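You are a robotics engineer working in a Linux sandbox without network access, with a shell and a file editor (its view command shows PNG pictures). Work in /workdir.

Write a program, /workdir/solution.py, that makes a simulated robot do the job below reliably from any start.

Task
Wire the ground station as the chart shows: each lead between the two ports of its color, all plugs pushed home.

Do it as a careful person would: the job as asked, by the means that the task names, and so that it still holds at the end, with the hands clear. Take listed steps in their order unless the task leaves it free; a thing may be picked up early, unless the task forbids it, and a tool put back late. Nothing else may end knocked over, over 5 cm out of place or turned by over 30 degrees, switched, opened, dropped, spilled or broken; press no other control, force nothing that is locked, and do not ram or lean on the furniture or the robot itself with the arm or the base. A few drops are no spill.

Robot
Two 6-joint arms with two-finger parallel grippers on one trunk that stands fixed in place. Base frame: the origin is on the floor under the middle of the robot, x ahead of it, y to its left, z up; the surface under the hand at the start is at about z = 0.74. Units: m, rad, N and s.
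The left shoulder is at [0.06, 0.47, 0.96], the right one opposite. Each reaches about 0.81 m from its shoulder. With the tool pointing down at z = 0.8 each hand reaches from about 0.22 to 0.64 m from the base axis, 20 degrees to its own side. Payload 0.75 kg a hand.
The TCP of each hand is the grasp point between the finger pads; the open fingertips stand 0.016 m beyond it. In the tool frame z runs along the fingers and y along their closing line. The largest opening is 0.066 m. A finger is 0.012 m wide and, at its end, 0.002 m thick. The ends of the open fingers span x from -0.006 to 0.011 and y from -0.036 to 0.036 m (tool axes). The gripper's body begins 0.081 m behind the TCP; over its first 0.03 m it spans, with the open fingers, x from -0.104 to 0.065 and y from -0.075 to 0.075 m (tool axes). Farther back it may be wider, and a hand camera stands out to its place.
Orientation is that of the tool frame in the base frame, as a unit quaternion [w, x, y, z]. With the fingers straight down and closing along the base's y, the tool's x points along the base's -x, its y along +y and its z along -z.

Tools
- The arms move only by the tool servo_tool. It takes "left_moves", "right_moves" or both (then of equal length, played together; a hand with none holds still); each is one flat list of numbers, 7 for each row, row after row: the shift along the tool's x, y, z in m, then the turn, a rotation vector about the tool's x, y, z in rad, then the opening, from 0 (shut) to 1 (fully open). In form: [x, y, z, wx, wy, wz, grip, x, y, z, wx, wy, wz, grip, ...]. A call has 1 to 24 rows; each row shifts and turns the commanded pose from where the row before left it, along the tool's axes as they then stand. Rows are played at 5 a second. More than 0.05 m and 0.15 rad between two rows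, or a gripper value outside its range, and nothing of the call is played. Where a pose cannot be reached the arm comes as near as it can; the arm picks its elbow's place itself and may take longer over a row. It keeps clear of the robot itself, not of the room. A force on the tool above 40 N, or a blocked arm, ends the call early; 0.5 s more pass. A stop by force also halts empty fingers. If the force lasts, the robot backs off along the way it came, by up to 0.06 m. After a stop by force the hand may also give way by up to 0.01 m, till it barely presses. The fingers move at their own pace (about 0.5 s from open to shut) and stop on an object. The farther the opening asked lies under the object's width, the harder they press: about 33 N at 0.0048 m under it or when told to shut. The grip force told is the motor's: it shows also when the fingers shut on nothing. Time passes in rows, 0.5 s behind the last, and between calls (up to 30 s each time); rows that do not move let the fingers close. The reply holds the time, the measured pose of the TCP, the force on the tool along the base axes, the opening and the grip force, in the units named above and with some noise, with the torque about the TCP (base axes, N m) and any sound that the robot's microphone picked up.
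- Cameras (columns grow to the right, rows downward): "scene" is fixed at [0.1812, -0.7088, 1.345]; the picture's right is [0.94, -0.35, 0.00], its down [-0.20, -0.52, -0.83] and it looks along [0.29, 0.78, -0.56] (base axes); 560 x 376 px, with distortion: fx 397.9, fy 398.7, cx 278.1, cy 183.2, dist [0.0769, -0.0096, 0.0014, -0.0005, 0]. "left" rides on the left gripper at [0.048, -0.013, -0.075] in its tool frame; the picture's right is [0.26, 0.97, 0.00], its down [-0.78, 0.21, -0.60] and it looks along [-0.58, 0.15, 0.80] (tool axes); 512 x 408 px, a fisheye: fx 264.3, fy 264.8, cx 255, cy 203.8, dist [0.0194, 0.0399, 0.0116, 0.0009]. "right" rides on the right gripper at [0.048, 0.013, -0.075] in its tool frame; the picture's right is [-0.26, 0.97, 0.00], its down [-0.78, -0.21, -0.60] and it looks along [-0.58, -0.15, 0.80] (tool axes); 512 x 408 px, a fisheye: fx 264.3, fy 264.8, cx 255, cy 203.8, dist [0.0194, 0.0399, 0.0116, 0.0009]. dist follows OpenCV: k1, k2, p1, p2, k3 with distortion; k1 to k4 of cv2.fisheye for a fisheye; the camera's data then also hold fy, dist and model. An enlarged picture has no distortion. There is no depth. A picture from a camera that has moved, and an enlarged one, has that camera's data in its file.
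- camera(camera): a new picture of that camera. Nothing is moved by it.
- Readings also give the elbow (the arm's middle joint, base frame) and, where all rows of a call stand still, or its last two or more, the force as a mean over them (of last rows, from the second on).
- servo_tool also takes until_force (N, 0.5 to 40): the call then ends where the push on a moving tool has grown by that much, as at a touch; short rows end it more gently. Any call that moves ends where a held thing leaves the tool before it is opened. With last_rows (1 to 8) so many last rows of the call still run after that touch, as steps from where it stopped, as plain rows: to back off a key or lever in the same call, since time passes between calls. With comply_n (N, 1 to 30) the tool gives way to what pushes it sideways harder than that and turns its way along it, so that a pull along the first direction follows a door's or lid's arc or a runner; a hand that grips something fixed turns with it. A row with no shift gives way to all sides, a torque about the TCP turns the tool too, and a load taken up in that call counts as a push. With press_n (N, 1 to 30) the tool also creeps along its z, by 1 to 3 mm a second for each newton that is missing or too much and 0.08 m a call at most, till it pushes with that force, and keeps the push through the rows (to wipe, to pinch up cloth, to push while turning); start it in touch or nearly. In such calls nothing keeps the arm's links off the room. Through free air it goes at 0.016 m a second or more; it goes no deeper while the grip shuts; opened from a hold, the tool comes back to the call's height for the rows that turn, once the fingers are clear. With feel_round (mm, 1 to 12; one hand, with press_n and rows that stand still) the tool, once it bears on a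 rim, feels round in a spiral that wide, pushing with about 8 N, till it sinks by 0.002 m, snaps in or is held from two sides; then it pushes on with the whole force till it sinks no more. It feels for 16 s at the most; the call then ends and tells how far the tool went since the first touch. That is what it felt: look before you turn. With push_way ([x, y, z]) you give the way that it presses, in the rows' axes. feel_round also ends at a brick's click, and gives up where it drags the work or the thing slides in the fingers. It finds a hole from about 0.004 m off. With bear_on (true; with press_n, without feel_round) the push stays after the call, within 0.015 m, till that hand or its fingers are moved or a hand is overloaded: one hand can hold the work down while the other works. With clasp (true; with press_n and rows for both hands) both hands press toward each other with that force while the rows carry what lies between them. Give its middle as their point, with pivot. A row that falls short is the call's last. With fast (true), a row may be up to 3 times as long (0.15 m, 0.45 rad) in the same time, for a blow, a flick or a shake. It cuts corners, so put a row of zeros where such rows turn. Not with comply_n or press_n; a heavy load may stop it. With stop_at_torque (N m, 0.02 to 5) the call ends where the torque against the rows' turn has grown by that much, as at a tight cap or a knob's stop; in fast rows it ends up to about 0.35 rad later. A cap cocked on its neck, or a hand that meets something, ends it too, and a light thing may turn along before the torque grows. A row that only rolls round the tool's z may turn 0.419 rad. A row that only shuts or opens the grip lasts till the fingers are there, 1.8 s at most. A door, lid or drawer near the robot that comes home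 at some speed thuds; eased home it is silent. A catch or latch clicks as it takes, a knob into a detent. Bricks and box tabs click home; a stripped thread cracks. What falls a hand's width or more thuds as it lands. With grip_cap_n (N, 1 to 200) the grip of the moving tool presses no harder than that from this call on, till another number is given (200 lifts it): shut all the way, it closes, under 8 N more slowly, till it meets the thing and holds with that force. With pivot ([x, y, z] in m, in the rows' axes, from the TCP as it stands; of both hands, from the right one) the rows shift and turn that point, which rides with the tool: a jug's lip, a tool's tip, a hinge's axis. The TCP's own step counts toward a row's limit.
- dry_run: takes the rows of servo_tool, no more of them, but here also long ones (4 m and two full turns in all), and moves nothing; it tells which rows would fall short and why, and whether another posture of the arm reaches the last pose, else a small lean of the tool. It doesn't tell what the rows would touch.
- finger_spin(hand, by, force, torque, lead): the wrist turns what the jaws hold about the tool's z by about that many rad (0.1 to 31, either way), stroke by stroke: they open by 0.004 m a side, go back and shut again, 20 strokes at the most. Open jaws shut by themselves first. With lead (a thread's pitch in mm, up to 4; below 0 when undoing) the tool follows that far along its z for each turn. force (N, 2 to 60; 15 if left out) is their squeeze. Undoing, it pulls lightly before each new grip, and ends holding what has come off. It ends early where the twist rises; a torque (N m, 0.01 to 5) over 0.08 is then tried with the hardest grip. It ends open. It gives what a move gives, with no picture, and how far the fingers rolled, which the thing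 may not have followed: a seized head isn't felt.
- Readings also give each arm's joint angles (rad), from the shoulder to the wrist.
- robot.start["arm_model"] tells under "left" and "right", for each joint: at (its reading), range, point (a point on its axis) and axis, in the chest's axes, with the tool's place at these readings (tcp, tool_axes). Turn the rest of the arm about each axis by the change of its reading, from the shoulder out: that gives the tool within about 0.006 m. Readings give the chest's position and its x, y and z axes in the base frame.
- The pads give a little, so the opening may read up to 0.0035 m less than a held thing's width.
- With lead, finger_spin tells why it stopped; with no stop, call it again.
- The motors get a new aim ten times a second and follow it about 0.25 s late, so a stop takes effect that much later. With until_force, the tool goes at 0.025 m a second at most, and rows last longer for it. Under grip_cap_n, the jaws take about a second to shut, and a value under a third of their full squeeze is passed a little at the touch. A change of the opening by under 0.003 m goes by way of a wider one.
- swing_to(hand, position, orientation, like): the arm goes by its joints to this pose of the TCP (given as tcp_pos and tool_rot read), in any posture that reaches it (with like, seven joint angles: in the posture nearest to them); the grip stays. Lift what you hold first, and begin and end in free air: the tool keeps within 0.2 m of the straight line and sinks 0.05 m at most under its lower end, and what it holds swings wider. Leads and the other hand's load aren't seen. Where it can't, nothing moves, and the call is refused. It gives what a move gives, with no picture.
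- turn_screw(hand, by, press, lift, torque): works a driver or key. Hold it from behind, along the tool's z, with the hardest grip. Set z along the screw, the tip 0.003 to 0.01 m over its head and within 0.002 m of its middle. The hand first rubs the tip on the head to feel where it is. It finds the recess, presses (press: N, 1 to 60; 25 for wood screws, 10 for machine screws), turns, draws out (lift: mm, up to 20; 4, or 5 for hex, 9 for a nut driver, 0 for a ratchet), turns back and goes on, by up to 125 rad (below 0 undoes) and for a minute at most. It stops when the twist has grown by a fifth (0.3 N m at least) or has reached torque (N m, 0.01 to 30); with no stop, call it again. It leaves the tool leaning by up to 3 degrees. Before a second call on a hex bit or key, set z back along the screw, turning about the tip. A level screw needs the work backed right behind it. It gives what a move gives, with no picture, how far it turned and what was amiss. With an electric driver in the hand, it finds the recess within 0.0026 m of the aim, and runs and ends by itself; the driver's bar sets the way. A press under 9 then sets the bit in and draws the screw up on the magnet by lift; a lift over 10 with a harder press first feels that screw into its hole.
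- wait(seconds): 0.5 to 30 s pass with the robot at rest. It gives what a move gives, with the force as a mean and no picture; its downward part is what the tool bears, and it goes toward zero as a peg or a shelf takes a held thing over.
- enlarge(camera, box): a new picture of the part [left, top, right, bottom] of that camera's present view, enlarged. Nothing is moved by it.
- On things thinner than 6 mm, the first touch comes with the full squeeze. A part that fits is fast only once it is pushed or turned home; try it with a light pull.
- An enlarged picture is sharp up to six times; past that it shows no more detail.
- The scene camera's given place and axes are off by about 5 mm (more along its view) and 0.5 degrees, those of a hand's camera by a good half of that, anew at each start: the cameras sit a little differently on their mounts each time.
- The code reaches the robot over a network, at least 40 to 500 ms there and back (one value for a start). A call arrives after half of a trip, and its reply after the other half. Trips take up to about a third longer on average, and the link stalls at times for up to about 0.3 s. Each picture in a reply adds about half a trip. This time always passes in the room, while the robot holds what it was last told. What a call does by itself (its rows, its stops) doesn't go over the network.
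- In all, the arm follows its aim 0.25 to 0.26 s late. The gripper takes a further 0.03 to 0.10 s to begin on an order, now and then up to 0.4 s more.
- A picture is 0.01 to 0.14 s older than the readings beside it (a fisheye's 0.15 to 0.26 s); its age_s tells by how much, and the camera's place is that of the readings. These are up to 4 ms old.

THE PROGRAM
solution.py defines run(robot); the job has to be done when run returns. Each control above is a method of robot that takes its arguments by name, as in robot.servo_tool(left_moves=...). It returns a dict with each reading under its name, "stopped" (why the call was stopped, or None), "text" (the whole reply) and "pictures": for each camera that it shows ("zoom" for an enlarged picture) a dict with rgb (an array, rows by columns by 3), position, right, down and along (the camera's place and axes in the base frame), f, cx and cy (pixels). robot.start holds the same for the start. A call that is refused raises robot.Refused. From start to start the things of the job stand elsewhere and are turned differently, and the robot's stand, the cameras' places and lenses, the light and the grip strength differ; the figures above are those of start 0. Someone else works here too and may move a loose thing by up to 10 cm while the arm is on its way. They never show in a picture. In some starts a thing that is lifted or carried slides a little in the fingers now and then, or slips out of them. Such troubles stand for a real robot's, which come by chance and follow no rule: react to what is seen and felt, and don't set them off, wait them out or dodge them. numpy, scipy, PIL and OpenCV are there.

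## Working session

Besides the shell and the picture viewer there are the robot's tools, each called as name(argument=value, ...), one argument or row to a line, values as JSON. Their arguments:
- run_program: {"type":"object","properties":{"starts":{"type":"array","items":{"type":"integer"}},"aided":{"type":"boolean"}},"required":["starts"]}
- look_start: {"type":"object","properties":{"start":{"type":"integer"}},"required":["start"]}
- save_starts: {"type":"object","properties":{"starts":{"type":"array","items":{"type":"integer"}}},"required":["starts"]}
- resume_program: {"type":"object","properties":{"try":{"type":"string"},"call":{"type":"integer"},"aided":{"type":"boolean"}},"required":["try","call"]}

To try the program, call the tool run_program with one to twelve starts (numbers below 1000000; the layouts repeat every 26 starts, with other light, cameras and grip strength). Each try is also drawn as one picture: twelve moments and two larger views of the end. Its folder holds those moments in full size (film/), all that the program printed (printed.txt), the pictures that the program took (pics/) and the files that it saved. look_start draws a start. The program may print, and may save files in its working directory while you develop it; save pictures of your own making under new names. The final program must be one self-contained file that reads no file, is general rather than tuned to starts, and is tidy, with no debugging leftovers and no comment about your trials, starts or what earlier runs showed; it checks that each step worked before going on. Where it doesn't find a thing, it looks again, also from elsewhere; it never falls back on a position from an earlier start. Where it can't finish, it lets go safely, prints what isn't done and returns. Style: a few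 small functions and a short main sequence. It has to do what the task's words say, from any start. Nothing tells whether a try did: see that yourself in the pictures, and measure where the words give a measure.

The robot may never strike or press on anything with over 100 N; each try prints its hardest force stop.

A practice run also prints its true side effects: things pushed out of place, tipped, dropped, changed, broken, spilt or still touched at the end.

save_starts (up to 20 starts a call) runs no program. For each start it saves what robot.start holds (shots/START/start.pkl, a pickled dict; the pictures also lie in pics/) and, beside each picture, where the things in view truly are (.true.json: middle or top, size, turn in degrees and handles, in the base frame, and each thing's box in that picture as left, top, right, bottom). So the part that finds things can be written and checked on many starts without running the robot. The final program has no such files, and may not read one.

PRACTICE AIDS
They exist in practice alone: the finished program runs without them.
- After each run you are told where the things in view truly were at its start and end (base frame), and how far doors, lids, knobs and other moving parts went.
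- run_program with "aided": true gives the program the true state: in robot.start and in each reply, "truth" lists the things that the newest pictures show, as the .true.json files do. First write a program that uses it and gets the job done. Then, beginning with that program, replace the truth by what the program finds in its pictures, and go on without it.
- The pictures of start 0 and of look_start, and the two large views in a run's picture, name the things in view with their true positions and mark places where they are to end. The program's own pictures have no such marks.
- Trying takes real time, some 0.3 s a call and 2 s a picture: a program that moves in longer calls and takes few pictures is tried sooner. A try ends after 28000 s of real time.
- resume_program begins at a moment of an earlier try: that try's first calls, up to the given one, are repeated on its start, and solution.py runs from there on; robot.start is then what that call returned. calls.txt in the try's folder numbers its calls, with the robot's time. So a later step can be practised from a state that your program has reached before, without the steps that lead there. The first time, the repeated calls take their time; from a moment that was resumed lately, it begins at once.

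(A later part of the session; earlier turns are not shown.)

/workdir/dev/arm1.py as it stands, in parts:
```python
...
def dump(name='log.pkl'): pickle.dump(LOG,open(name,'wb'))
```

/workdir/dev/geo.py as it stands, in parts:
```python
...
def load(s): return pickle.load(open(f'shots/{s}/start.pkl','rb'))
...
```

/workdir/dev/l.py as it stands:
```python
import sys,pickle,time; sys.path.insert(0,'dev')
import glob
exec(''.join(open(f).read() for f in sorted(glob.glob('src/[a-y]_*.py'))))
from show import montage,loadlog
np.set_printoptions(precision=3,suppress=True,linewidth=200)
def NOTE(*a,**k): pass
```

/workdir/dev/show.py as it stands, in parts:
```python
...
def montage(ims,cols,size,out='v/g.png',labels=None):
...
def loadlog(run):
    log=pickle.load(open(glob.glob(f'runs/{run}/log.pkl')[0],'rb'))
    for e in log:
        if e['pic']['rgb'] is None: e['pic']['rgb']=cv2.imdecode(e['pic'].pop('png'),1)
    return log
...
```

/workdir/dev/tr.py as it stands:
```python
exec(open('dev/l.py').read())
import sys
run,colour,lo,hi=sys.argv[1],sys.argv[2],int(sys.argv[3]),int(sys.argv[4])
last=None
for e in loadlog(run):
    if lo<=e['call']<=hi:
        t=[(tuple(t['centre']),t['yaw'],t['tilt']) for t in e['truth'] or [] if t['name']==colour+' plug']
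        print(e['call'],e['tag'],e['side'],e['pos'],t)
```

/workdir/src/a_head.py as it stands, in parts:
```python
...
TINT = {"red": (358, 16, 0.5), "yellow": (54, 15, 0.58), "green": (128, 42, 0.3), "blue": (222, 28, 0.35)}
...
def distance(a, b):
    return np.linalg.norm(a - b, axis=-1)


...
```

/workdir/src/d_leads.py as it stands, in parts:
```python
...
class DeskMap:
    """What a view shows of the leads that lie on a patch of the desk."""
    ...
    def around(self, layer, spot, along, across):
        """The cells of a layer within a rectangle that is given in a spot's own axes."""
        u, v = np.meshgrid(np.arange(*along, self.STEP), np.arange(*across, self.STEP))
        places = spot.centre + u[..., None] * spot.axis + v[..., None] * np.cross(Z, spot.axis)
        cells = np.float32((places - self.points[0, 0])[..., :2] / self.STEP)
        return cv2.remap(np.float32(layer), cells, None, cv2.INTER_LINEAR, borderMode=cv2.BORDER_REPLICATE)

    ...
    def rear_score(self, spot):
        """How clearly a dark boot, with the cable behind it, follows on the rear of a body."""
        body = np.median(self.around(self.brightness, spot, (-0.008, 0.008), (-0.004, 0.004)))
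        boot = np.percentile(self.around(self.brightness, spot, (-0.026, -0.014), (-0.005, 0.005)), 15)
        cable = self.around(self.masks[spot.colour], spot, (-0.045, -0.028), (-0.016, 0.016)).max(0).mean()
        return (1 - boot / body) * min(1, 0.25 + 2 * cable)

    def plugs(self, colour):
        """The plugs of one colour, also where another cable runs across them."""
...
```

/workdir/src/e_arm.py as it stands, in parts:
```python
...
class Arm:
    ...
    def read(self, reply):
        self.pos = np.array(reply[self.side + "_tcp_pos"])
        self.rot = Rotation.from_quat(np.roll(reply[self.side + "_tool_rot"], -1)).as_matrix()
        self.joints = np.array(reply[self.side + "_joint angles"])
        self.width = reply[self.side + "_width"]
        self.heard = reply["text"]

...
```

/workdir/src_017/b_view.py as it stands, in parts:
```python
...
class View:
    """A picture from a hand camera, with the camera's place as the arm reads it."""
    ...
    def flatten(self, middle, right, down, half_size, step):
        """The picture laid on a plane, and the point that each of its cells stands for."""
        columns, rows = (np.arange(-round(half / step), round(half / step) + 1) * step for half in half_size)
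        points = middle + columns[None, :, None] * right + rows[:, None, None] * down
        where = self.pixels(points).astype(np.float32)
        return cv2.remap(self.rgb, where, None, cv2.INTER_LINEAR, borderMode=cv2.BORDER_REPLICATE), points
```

```bash
cd /workdir; cat > dev/q.sh <<'E'
#!/bin/bash
# very compact: tugs, troubles and missed pushes
for r in "$@"; do f=runs/$r/notes.txt; [ -f $f ] || f=runs/$r/printed.txt
echo "== $r"
awk '/ push /{last=$0; if(index($0,"snap")) {last=""; skip=1} else if(skip){last=""}; next} {if(last!="")print "MISS" last; last=""; skip=0}
/ handle /{printf "%s%s %s %s%s%s %s %s\n", "", $1, substr($3,8), $4 " " $5, "] ", substr($7,6), substr($8,5), ($10=="crowded=True"?"crowded":"")}
/ tug /{print "      " $0} /fit failed|resync/{print "      " $0} /^[a-zA-Z]/{print "   !! " $0}' $f | cut -c1-130; done
E
chmod +x dev/q.sh; dev/q.sh 021_start{18,14,1,4,7,12,20,21}
```

```text
== 021_start18
101 red at=[0.489 0.219] RECEIVERDC left 
183 blue at=[0.462 0.116] POWERB left 
263 yellow at=[0.471 -0.260] RECORDERIN None 
       263 tug arm=left at=[0.365 0.006 0.746] angles=[-92.0 0.0 30.0] end=[0.260 0.120 0.747]
330 yellow at=[0.396 -0.125] RECORDERIN right crowded
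       330 tug arm=left at=[0.265 0.063 0.746] angles=[-90.5 0.0 30.0] end=[0.260 0.120 0.746]
395 yellow at=[0.381 -0.098] RECORDERIN right crowded
479 red at=[0.386 -0.124] POWERA right 
563 blue at=[0.353 -0.342] MONITORDC right 
645 yellow at=[0.279 0.252] RECEIVERAV left 
727 green at=[0.223 -0.341] MONITORAV None 
       727 tug arm=right at=[0.226 -0.294 0.746] angles=[133.7 0.0 30.0] end=[0.260 -0.240 0.746]
817 green at=[0.303 -0.283] MONITORAV right 
944 green at=[0.252 -0.027] RECORDEROUT None 
       944 tug arm=right at=[0.270 -0.069 0.746] angles=[-78.7 0.0 30.0] end=[0.300 -0.120 0.746]
1041 green at=[0.312 -0.035] RECORDEROUT right crowded
      1041 tug arm=left at=[0.305 -0.103 0.746] angles=[-91.5 0.0 30.0] end=[0.300 -0.160 0.746]
1138 green at=[0.320 -0.087] RECORDEROUT right 
   !! All eight plugs are home.
== 021_start14
101 blue at=[0.479 0.086] POWERB None 
       101 tug arm=left at=[0.464 0.041 0.746] angles=[29.1 0.0 30.0] end=[0.300 0.040 0.747]
153 red at=[0.457 0.165] RECEIVERDC left 
237 yellow at=[0.452 -0.352] RECORDERIN right 
321 blue at=[0.336 0.074] POWERB left 
400 blue at=[0.377 -0.362] MONITORDC right 
478 yellow at=[0.406 0.144] RECEIVERAV left crowded
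       478 tug arm=right at=[0.395 -0.131 0.746] angles=[-6.6 0.0 30.0] end=[0.420 -0.200 0.746]
   !! the fingers missed the yellow lead
558 yellow at=[0.404 0.145] RECEIVERAV left crowded
       558 tug arm=right at=[0.394 -0.127 0.746] angles=[-9.3 0.0 30.0] end=[0.420 -0.200 0.746]
   !! the fingers missed the yellow lead
636 yellow at=[0.407 0.146] RECEIVERAV left crowded
   !! the yellow lead did not lie to hand where it had been seen
693 yellow at=[0.405 0.147] RECEIVERAV left crowded
       693 tug arm=right at=[0.397 -0.123 0.746] angles=[-11.7 0.0 30.0] end=[0.420 -0.200 0.746]
775 yellow at=[0.408 0.144] RECEIVERAV left crowded
       808   fit failed q=0.50
   !! the yellow plug is not in the fingers
864 red at=[0.337 -0.224] POWERA right crowded
       864 tug arm=left at=[0.373 0.070 0.746] angles=[-125.7 0.0 30.0] end=[0.380 0.120 0.746]
   !! the red lead did not lie to hand where it had been seen
921 red at=[0.336 -0.225] POWERA right crowded
       921 tug arm=left at=[0.373 0.070 0.746] angles=[-124.9 0.0 30.0] end=[0.380 0.120 0.746]
   !! the red lead did not lie to hand where it had been seen
978 red at=[0.336 -0.224] POWERA right 
1055 yellow at=[0.425 0.159] RECEIVERAV left 
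1135 green at=[0.281 -0.289] MONITORAV right 
1215 green at=[0.288 0.023] RECORDEROUT right 
   !! All eight plugs are home.
== 021_start1
104 yellow at=[0.464 0.258] RECEIVERAV left 
   !! the yellow plug sits badly in the fingers
164 yellow at=[0.430 0.263] RECEIVERAV left 
244 yellow at=[0.449 -0.196] RECORDERIN right 
322 red at=[0.386 -0.106] POWERA left 
401 blue at=[0.365 -0.242] MONITORDC right 
482 red at=[0.284 0.353] RECEIVERDC left 
560 blue at=[0.303 0.192] POWERB left 
637 green at=[0.246 -0.243] MONITORAV None 
       637 tug arm=right at=[0.248 -0.195 0.746] angles=[106.0 0.0 30.0] end=[0.300 -0.160 0.746]
727 green at=[0.337 -0.206] MONITORAV right 
MISS 773 push err=[2.9 0.4 -0.0] push=7.50 F[-15.7 -2.8 6.8] w10.9  true [0.506, -0.27, 0.779] -92.0 89
830 green at=[0.244 0.088] RECORDEROUT right 
   !! All eight plugs are home.
== 021_start4
108 red at=[0.440 0.332] RECEIVERDC left 
184 yellow at=[0.420 -0.163] RECORDERIN right 
269 red at=[0.379 -0.156] POWERA None 
       269 tug arm=left at=[0.388 -0.103 0.746] angles=[-77.4 0.0 30.0] end=[0.380 -0.040 0.746]
340 red at=[0.391 -0.079] POWERA left 
421 blue at=[0.317 -0.238] MONITORDC right 
504 green at=[0.313 -0.334] MONITORAV right 
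587 yellow at=[0.310 0.351] RECEIVERAV left 
669 green at=[0.285 0.117] RECORDEROUT right 
753 blue at=[0.306 0.187] POWERB left crowded
       753 tug arm=right at=[0.326 0.013 0.746] angles=[-31.2 0.0 30.0] end=[0.340 -0.040 0.746]
847 blue at=[0.272 0.129] POWERB right 
   !! All eight plugs are home.
== 021_start7
101 yellow at=[0.489 -0.279] RECORDERIN None 
       101 tug arm=right at=[0.476 -0.234 0.746] angles=[-45.3 0.0 30.0] end=[0.380 -0.240 0.747]
158 yellow at=[0.505 -0.304] RECORDERIN None 
       158 tug arm=right at=[0.441 -0.281 0.746] angles=[-23.4 0.0 30.0] end=[0.340 -0.280 0.747]
211 red at=[0.477 0.273] RECEIVERDC None 
       211 tug arm=left at=[0.474 0.226 0.746] angles=[67.6 0.0 30.0] end=[0.380 0.240 0.747]
265 red at=[0.402 0.280] RECEIVERDC left 
341 yellow at=[0.400 -0.322] RECORDERIN right 
427 red at=[0.398 -0.176] POWERA None 
       427 tug arm=left at=[0.417 0.166 0.746] angles=[-96.4 0.0 30.0] end=[0.420 0.360 0.747]
492 red at=[0.377 0.018] POWERA left crowded
       492 tug arm=left at=[0.378 0.187 0.746] angles=[113.6 0.0 30.0] end=[0.420 0.280 0.747]
558 red at=[0.422 0.112] POWERA left 
642 yellow at=[0.428 -0.080] RECEIVERAV None 
       642 tug arm=right at=[0.378 -0.103 0.746] angles=[11.1 -0.0 30.0] end=[0.300 -0.040 0.746]
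       689   fit failed q=0.50
       692   fit failed q=0.50
       695   fit failed q=0.50
723 yellow at=[0.464 -0.056] RECORDERIN right 
808 yellow at=[0.396 0.139] RECEIVERAV left crowded
       808 tug arm=left at=[0.328 0.133 0.746] angles=[10.4 0.0 30.0] end=[0.340 -0.000 0.746]
       837 resync off=[2.8 -9.9 5.1]
       858 resync off=[3.7 9.5 0.0]
882 yellow at=[0.410 0.028] RECEIVERAV left 
969 blue at=[0.417 -0.134] MONITORDC right 
1056 blue at=[0.329 0.191] POWERB left crowded
      1056 tug arm=left at=[0.366 -0.061 0.746] angles=[-75.9 0.0 30.0] end=[0.340 -0.120 0.746]
1139 blue at=[0.329 0.151] POWERB left 
1220 green at=[0.272 -0.165] MONITORAV right 
      1280 resync off=[-9.3 -4.7 -3.7]
      1304 resync off=[7.7 3.6 5.5]
1304 green at=[0.263 0.114] RECORDEROUT right 
   !! All eight plugs are home.
== 021_start12
101 red at=[0.509 -0.128] POWERA None 
       101 tug arm=right at=[0.488 -0.021 0.746] angles=[56.3 0.0 30.0] end=[0.420 0.040 0.747]
154 yellow at=[0.470 -0.225] RECORDERIN None 
       154 tug arm=right at=[0.459 -0.178 0.746] angles=[-67.3 0.0 30.0] end=[0.380 -0.160 0.747]
208 yellow at=[0.394 -0.223] RECORDERIN right 
292 red at=[0.396 -0.072] POWERA None crowded
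       292 tug arm=left at=[0.462 0.023 0.746] angles=[19.9 0.0 30.0] end=[0.420 0.120 0.747]
352 blue at=[0.460 0.239] POWERB left 
429 yellow at=[0.423 0.274] RECEIVERAV left 
512 red at=[0.329 0.027] POWERA None 
       512 tug arm=left at=[0.487 0.123 0.746] angles=[52.5 0.0 30.0] end=[0.300 0.280 0.746]
584 red at=[0.519 0.319] RECEIVERDC None 
       584 tug arm=left at=[0.491 0.282 0.746] angles=[49.2 0.0 30.0] end=[0.380 0.280 0.747]
659 red at=[0.447 0.338] RECEIVERDC left 
736 red at=[0.361 0.070] POWERA left 
813 blue at=[0.355 -0.170] MONITORDC right 
889 green at=[0.294 -0.260] MONITORAV right 
970 green at=[0.334 0.155] RECORDEROUT right 
   !! All eight plugs are home.
== 021_start20
104 red at=[0.519 0.431] RECEIVERDC None 
       104 tug arm=left at=[0.500 0.346 0.746] angles=[42.8 0.0 30.0] end=[0.340 0.320 0.747]
158 red at=[0.402 0.389] RECEIVERDC left 
232 red at=[0.465 -0.041] POWERA left 
311 yellow at=[0.458 0.393] RECEIVERAV None crowded
       311 tug arm=left at=[0.448 0.344 0.746] angles=[78.0 0.0 30.0] end=[0.380 0.280 0.746]
376 yellow at=[0.388 0.329] RECEIVERAV left 
452 yellow at=[0.388 -0.115] RECORDERIN left 
534 blue at=[0.350 -0.137] MONITORDC right 
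618 blue at=[0.334 0.307] POWERB left crowded
       618 tug arm=right at=[0.365 0.064 0.746] angles=[122.1 0.0 30.0] end=[0.300 -0.080 0.746]
702 blue at=[0.316 0.149] POWERB left 
778 green at=[0.293 -0.148] MONITORAV right 
863 green at=[0.261 0.211] RECORDEROUT left 
   !! All eight plugs are home.
== 021_start21
108 yellow at=[0.514 0.211] RECEIVERAV None 
       108 tug arm=left at=[0.495 0.144 0.746] angles=[36.8 0.0 30.0] end=[0.300 0.160 0.747]
165 yellow at=[0.388 0.193] RECEIVERAV left crowded
       165 tug arm=right at=[0.413 -0.157 0.746] angles=[97.8 0.0 30.0] end=[0.260 -0.200 0.747]
217 yellow at=[0.377 0.208] RECEIVERAV left 
301 red at=[0.513 0.265] RECEIVERDC None 
       301 tug arm=left at=[0.436 0.216 0.746] angles=[26.3 0.0 30.0] end=[0.300 0.200 0.747]
362 red at=[0.392 0.241] RECEIVERDC left 
441 red at=[0.427 -0.164] POWERA None 
       441 tug arm=right at=[0.406 -0.120 0.746] angles=[-71.0 0.0 30.0] end=[0.340 -0.080 0.747]
507 red at=[0.357 -0.128] POWERA left 
591 blue at=[0.319 -0.259] MONITORDC right 
672 green at=[0.288 -0.235] MONITORAV right 
751 blue at=[0.302 0.168] POWERB left crowded
       751 tug arm=right at=[0.370 -0.059 0.746] angles=[125.8 0.0 30.0] end=[0.340 -0.120 0.746]
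838 blue at=[0.311 0.120] POWERB left crowded
       838 tug arm=right at=[0.365 -0.212 0.746] angles=[120.7 0.0 30.0] end=[0.380 -0.280 0.746]
924 blue at=[0.301 0.032] POWERB right crowded
1003 yellow at=[0.288 -0.173] RECORDERIN None 
      1003 tug arm=left at=[0.357 0.016 0.746] angles=[43.7 0.0 30.0] end=[0.340 0.080 0.746]
1089 yellow at=[0.328 -0.167] RECORDERIN right 
1172 green at=[0.258 0.095] RECORDEROUT right 
   !! All eight plugs are home.
```

```bash
cd /workdir && python3 dev/show.py 4 384 021_start7 620 720 look_over,hover,tug; cp v/g.png v/g1.png;  python3 dev/show.py 4 384 021_start14 455 490; python3 dev/tr.py 021_start7 yellow 620 700 | cut -c1-150
```

```text
621 look_over left [0.289 0.256 0.971] [((0.411, 0.135, 0.746), -54.0, 90), ((0.519, -0.04, 0.78), 92.0, 90)]
624 look_over left [0.349 0.271 0.971] [((0.411, 0.135, 0.746), -54.0, 90), ((0.519, -0.04, 0.78), 92.0, 90)]
627 look_over left [0.312 0.088 0.975] [((0.411, 0.135, 0.746), -54.0, 90), ((0.519, -0.04, 0.78), 92.0, 90)]
633 look_over right [ 0.287 -0.242  0.973] [((0.411, 0.135, 0.746), -54.0, 90), ((0.519, -0.04, 0.78), 92.0, 90)]
636 look_over right [ 0.349 -0.259  0.971] [((0.411, 0.135, 0.746), -54.0, 90), ((0.519, -0.04, 0.78), 92.0, 90)]
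639 look_over right [ 0.312 -0.072  0.973] [((0.411, 0.135, 0.746), -54.0, 90), ((0.519, -0.04, 0.78), 92.0, 90)]
645 hover right [ 0.321 -0.115  0.848] [((0.411, 0.135, 0.746), -54.0, 90), ((0.519, -0.04, 0.78), 92.0, 90)]
648 tug right [ 0.368 -0.095  0.794] [((0.411, 0.135, 0.746), -54.0, 90), ((0.519, -0.04, 0.78), 92.0, 90)]
651 tug right [ 0.369 -0.096  0.779] [((0.411, 0.135, 0.746), -54.0, 90), ((0.519, -0.04, 0.78), 92.0, 90)]
676 is_seated left [0.497 0.268 0.832] [((0.413, 0.14, 0.746), -90.0, 90), ((0.46, -0.05, 0.746), -91.0, 90)]
681 is_seated left [0.503 0.118 0.828] [((0.413, 0.14, 0.746), -90.0, 90), ((0.46, -0.05, 0.746), -91.0, 90)]
689 is_seated right [ 0.503 -0.043  0.828] [((0.413, 0.14, 0.746), -90.0, 90), ((0.46, -0.05, 0.746), -91.0, 90)]
692 is_seated right [ 0.502 -0.044  0.828] [((0.413, 0.14, 0.746), -90.0, 90), ((0.46, -0.05, 0.746), -91.0, 90)]
695 is_seated right [ 0.497 -0.045  0.821] [((0.413, 0.14, 0.746), -90.0, 90), ((0.46, -0.05, 0.746), -91.0, 90)]
```

View /workdir/v/g1.png

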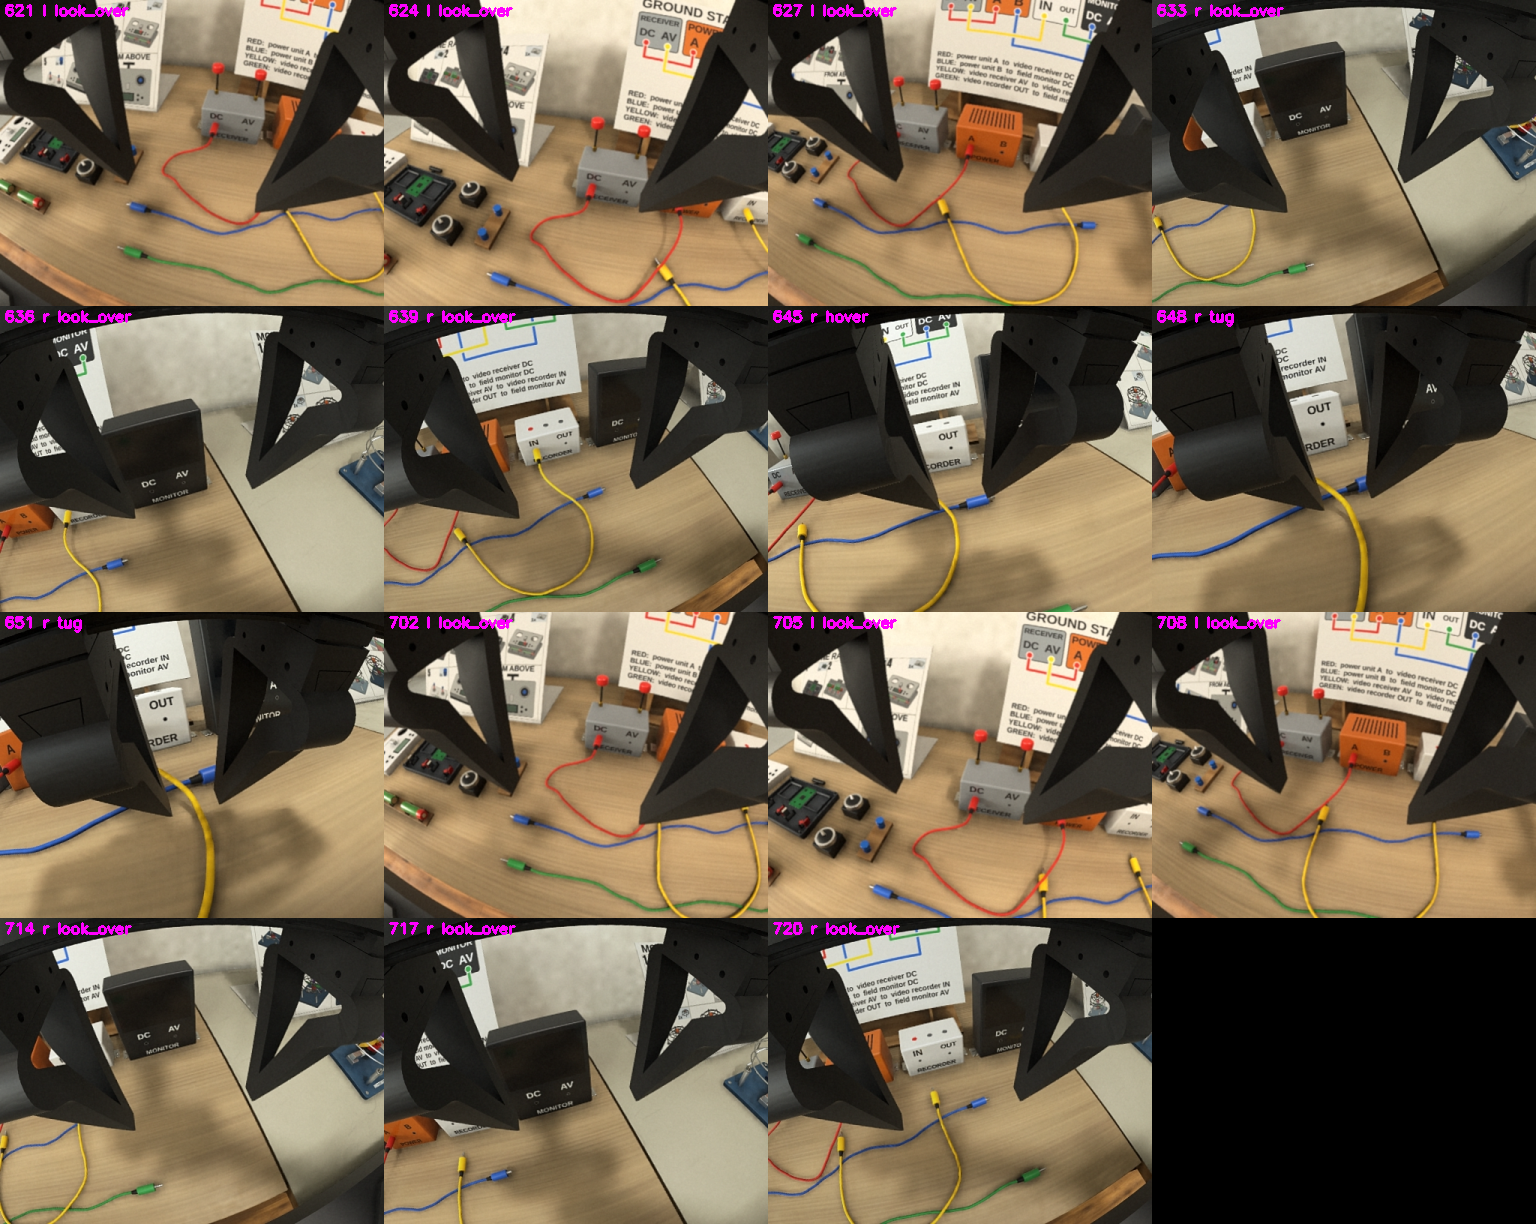

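View /workdir/v/g.png

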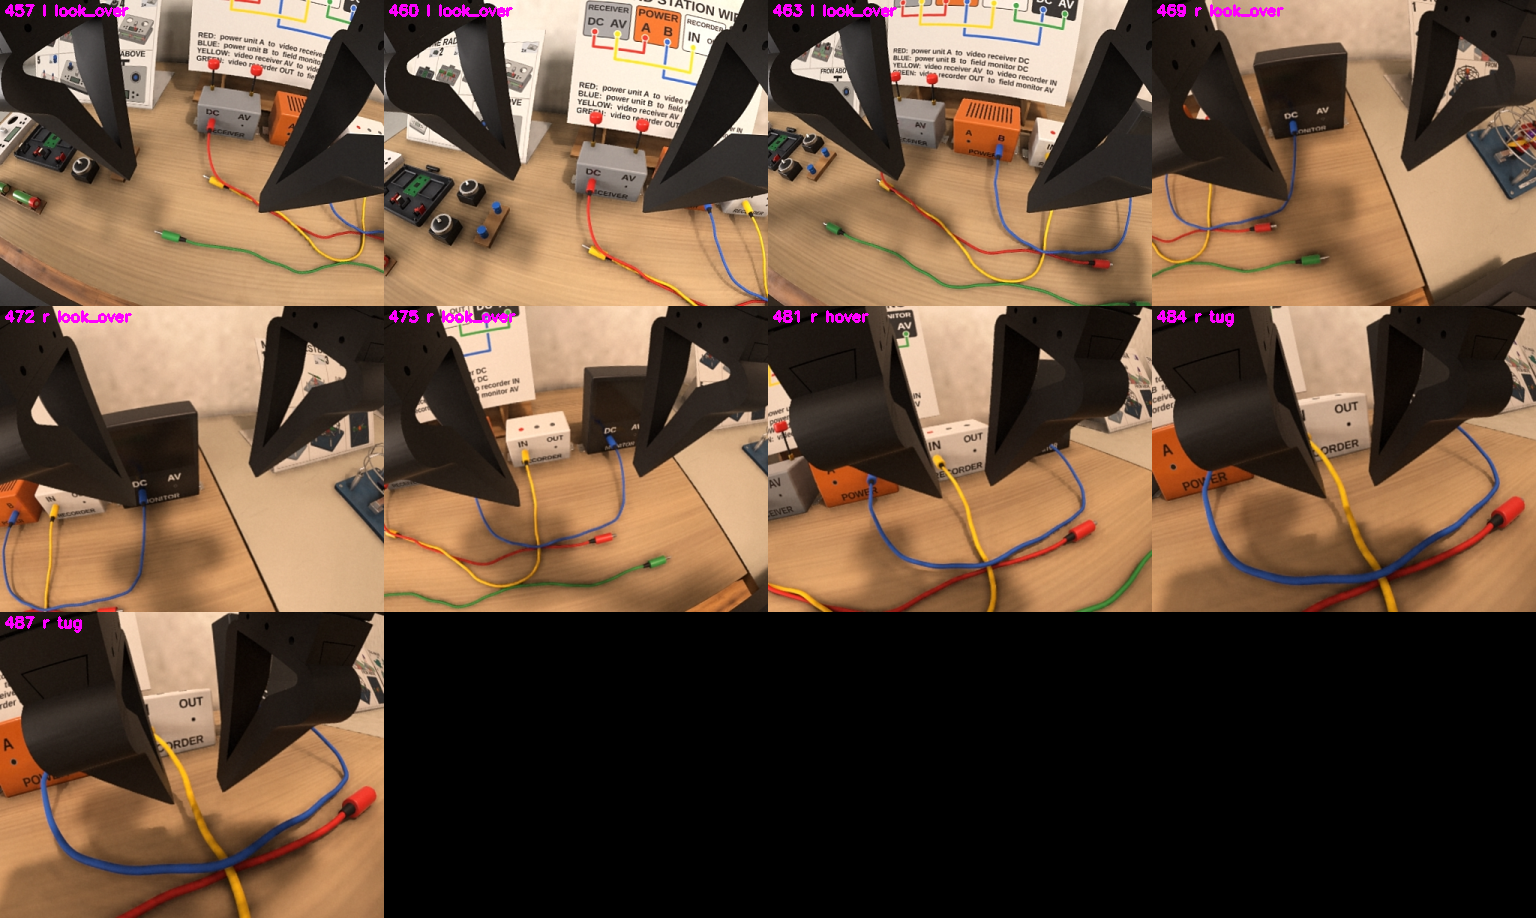

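```bash
cd /workdir && cat > dev/r7.py <<'E'
exec(open('dev/l.py').read())
import os
rows=[];ims=[];lab=[]
for run in sys.argv[1:]:
    known={}
    for e in loadlog(run):
        if e['tag']!='look_over': continue
        v=View(e['pic'],e['balance'],e['shift']); d=DeskMap(v,np.array([0.36,e['pos'][1]]),(0.21,0.24))
        for c in TINT:
            T=[np.array(t['centre']) for t in e['truth'] if t['name']==c+' plug']
            for p in d.plugs(c):
                if p.centre[0]>0.555: continue
                cam=v.place; img=[cam+(t-cam)*(cam[2]-p.centre[2])/(cam[2]-t[2]) for t in T]
                dist=min([distance(i,p.centre) for i in img],default=1)
                front=d.around(d.masks[c],p,(0.02,0.034),(-0.008,0.008)).max(0).mean()
                fill=d.around(d.masks[c],p,(-0.011,0.011),(-0.005,0.005)).mean()
                rows.append((dist,d.rear_score(p),front,fill,len(T)))
                if dist>0.045 or front>0.3:
                    rgb,_=v.flatten(p.centre,p.axis,np.cross(Z,p.axis),(0.05,0.03),0.0005); ims.append(rgb*255); lab.append(f"{run[9:]}:{e['call']} {dist*100:.0f} r{d.rear_score(p):.2f} f{front:.1f} {fill:.1f}")
R=np.array(rows); print(len(R),(R[:,0]>0.045).sum(),((R[:,0]<0.045)&(R[:,2]>0.3)).sum())
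pickle.dump((R,ims,lab),open('v/r7.pkl','wb'))
montage(ims[:72],6,250,labels=lab)
E
time python3 dev/r7.py 021_start{18,14,1,4,7,12,20,21} 020_start10 017_start5
```

```text
2370 34 23
real	1m55.718s
user	1m50.908s
sys	0m9.438s
```

View /workdir/v/g.png

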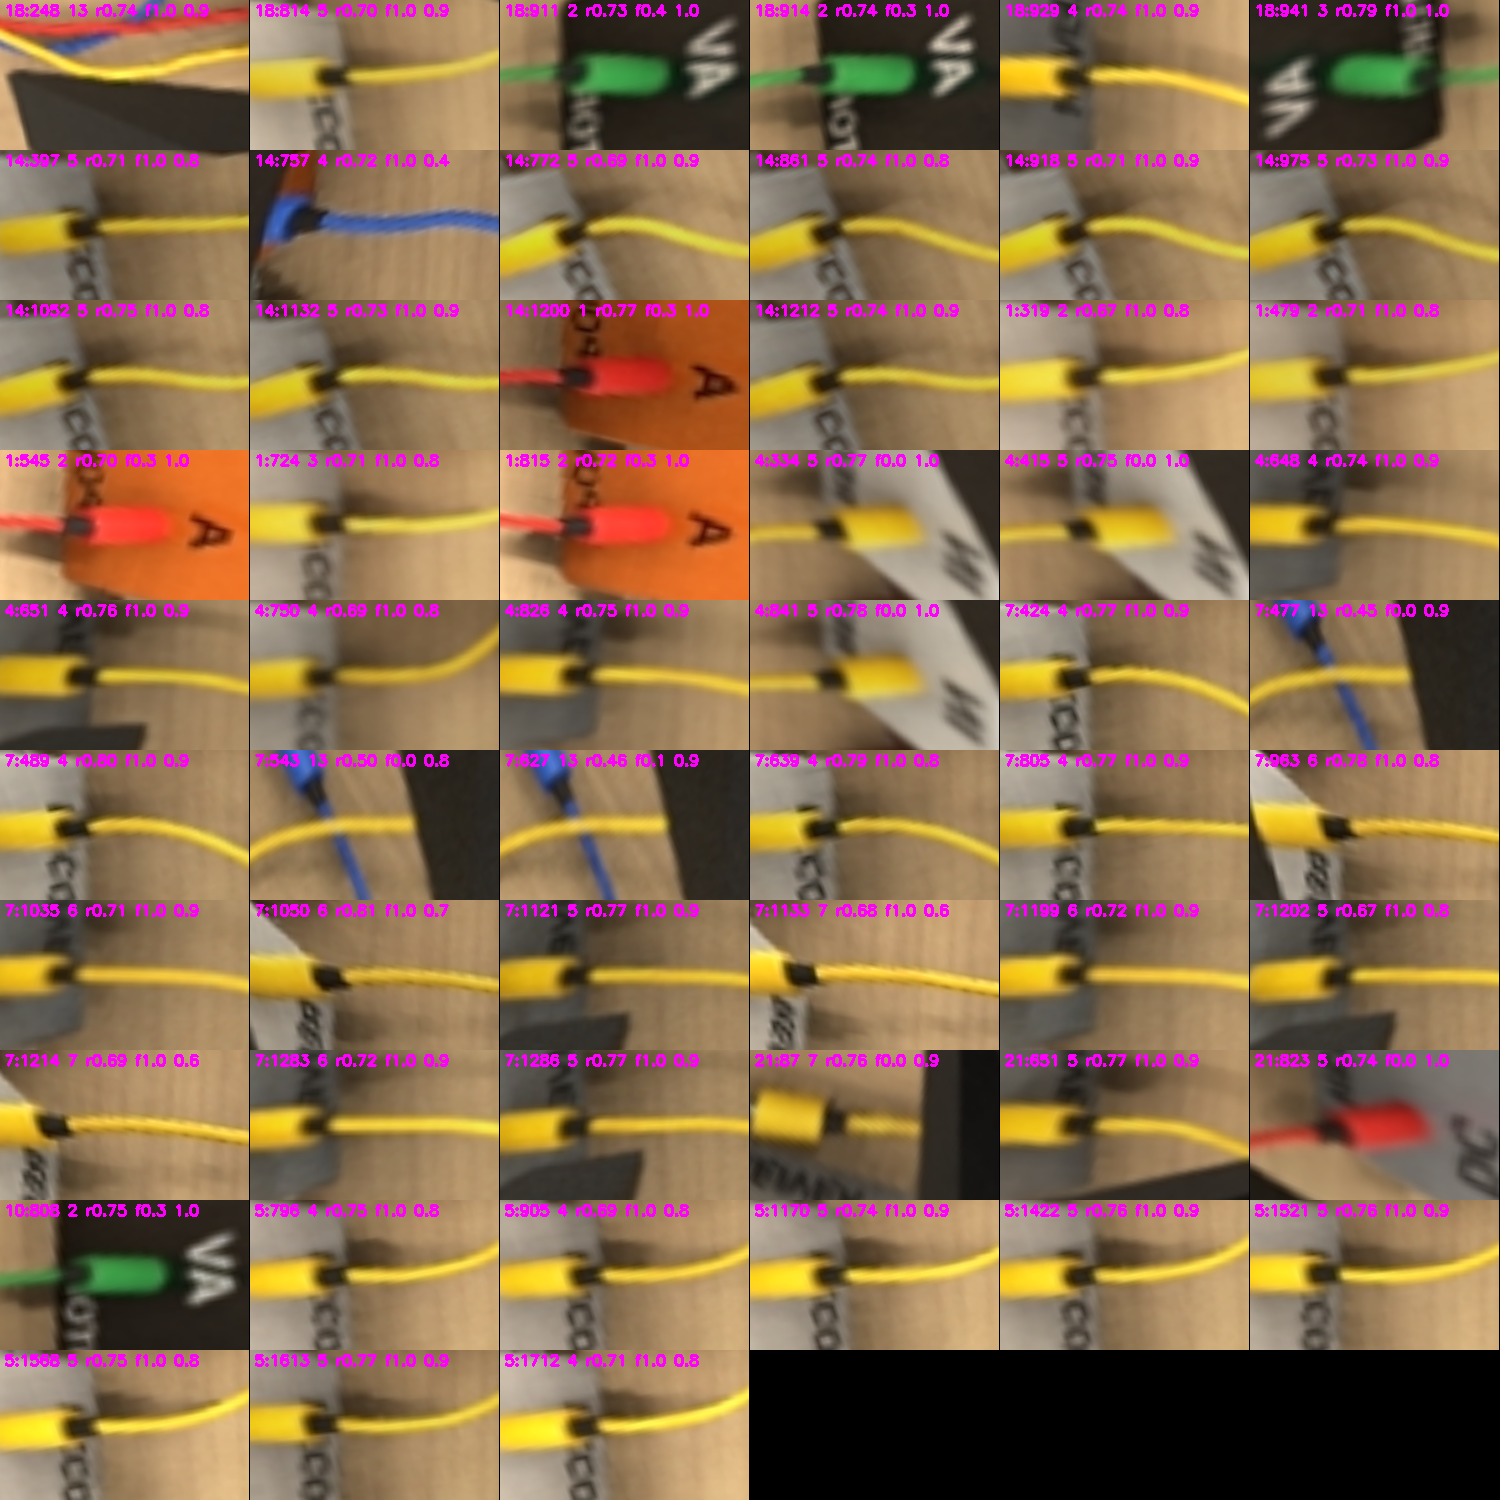

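```bash
cd /workdir && python3 - <<'E'
s=open('dev/r7.py').read()
s=s.replace("fill=d.around(d.masks[c],p,(-0.011,0.011),(-0.005,0.005)).mean()","""w=lambda a: np.median(d.around(d.masks[c],p,a,(-0.014,0.014)).sum(0))
                fill=w((-0.008,0.008))/max(w((-0.044,-0.028)),1)""")
s=s.replace("if dist>0.045 or front>0.3:","if (fill<1.7 and front<0.9) or (fill>1.15 and front>0.9):")
open('dev/r7.py','w').write(s)
E
python3 dev/r7.py 021_start{18,14,1,4,7,12,20,21} 020_start10 017_start5; python3 -c "
import pickle,numpy as np
R,_,_=pickle.load(open('v/r7.pkl','rb')); print(np.histogram(R[:,3],[0,.8,1,1.2,1.3,1.4,1.5,1.6,1.8,2,3,100])[0]); print(np.histogram(R[R[:,0]<.04,1],[.42,.45,.5,.55,.6,.65,.7,1])[0])"
```

```text
2370 34 23
[  41    3    1    0    0    5   19   44   35  804 1418]
[   2   10    9   11   20  187 2050]
```

View /workdir/v/g.png

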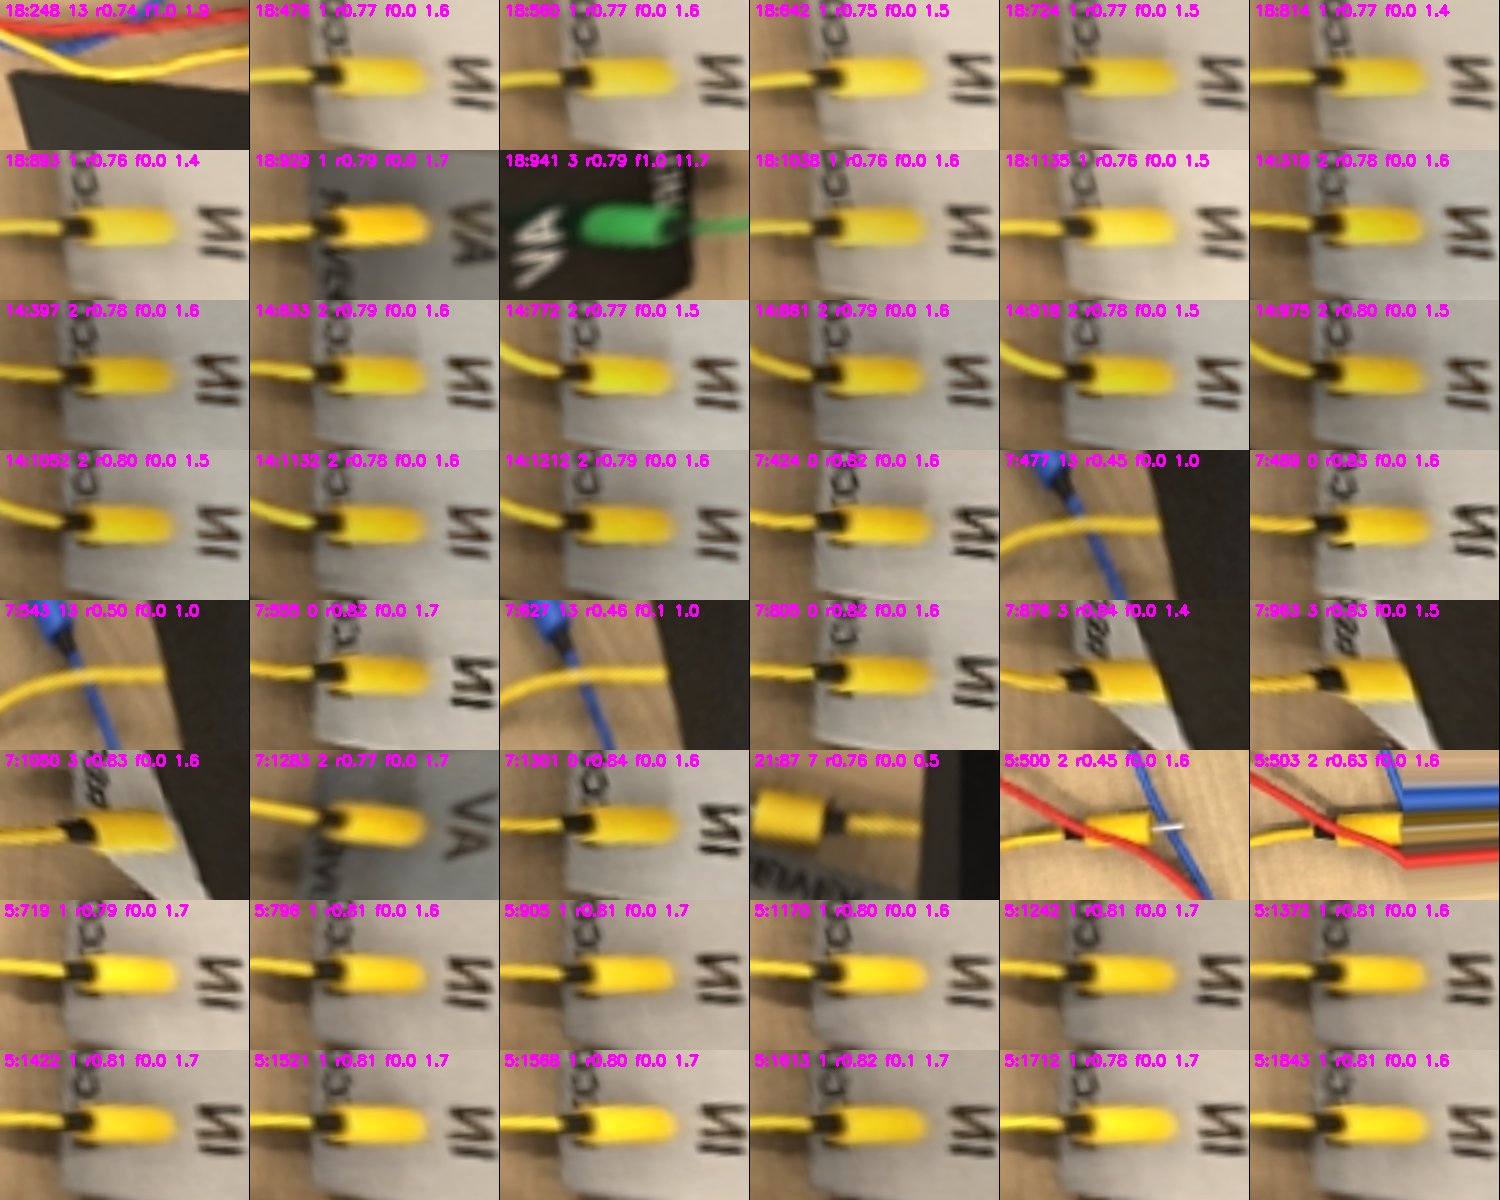

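```bash
cd /workdir && python3 dev/show.py 4 300 021_start14 776 810; cp v/g.png v/g1.png; python3 dev/show.py 5 300 021_start1 105 135; sed -n '/^ 775/,/^ 81[0-9]/p' runs/021_start14/printed.txt | cut -c1-150;  sed -n '/^ 104/,/^the/p' runs/021_start1/printed.txt | cut -c1-150; python3 -c "
import cv2,numpy as np
a,b=cv2.imread('v/g1.png'),cv2.imread('v/g.png'); w=max(a.shape[1],b.shape[1]); p=lambda i:np.pad(i,((0,0),(0,w-i.shape[1]),(0,0))); cv2.imwrite('v/g.png',np.vstack([p(a),p(b)]))"
```

```text
 775 handle colour=yellow at=[0.408 0.144 0.746] port=RECEIVERAV arm=left awkward=False crowded=True
 781   fit q=0.56 tool=[18.0 -0.3 -38.1] yaw_pitch=[1.5 6.9] w=25.90 true=([0.419, 0.144, 0.746], 159.0, 90)
 787   fit q=0.73 tool=[-11.5 -0.5 -4.7] yaw_pitch=[1.1 -8.3] w=25.90 true=([0.419, 0.144, 0.746], 159.0, 90)
 790   fit q=0.65 tool=[4.7 -0.2 -20.7] yaw_pitch=[-0.6 3.5] w=25.90 true=([0.419, 0.144, 0.746], 159.0, 90)
 794   fit q=0.76 tool=[-3.3 -0.3 -12.4] yaw_pitch=[0.3 -2.4] w=25.90 true=([0.419, 0.144, 0.746], 159.0, 90)
 799   down at=[-1.0 -1.4 4.6] turn=[-0.2 0.0 -0.1] F=[-2.0 3.0 0.4]
 800   down at=[-1.1 -1.6 2.9] turn=[-0.1 -0.0 -0.2] F=[-2.5 2.9 1.3]
 801   down at=[-1.2 -2.0 2.4] turn=[-0.1 -0.0 -0.2] F=[-4.7 5.0 4.8]
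 802   down at=[-1.2 -2.1 2.4] turn=[-0.2 -0.3 0.2] F=[-2.9 2.5 5.7]
 805  shut at=[-2.8 -2.5 2.5] slant=0.00 w=11.00
 808   fit failed q=0.50
the yellow plug is not in the fingers
 818   fit q=0.91 tool=[15.5 2.8 -36.9] yaw_pitch=[0.4 4.7] w=25.90 true=([0.517, 0.17, 0.78], 91.0, 90)
 104 handle colour=yellow at=[0.464 0.258 0.746] port=RECEIVERAV arm=left awkward=False crowded=False
 110   fit q=0.82 tool=[16.4 3.4 -43.4] yaw_pitch=[14.0 1.1] w=28.10 true=([0.477, 0.272, 0.746], 175.0, 90)
 115   fit q=0.87 tool=[3.9 -0.6 -11.4] yaw_pitch=[36.7 -0.7] w=28.10 true=([0.476, 0.273, 0.746], 175.0, 90)
 120   down at=[0.5 0.7 2.0] turn=[-0.5 0.0 0.3] F=[-2.8 1.6 1.4]
 121   down at=[0.7 0.5 2.0] turn=[-0.5 -0.1 0.5] F=[-4.3 1.2 6.7]
 122   down at=[0.7 0.3 1.9] turn=[-0.5 -0.1 0.5] F=[-7.3 2.0 9.6]
 125  shut at=[0.7 -0.7 1.9] slant=-39.99 w=10.90
 128   fit q=0.71 tool=[6.5 0.5 -1.7] yaw_pitch=[1.6 0.7] w=10.90 true=([0.473, 0.271, 0.777], 142.0, 92)
 134   fit q=0.73 tool=[7.6 1.1 -2.3] yaw_pitch=[1.6 1.2] w=10.90 true=([0.492, 0.21, 0.779], 98.0, 92)
the yellow plug sits badly in the fingers
```

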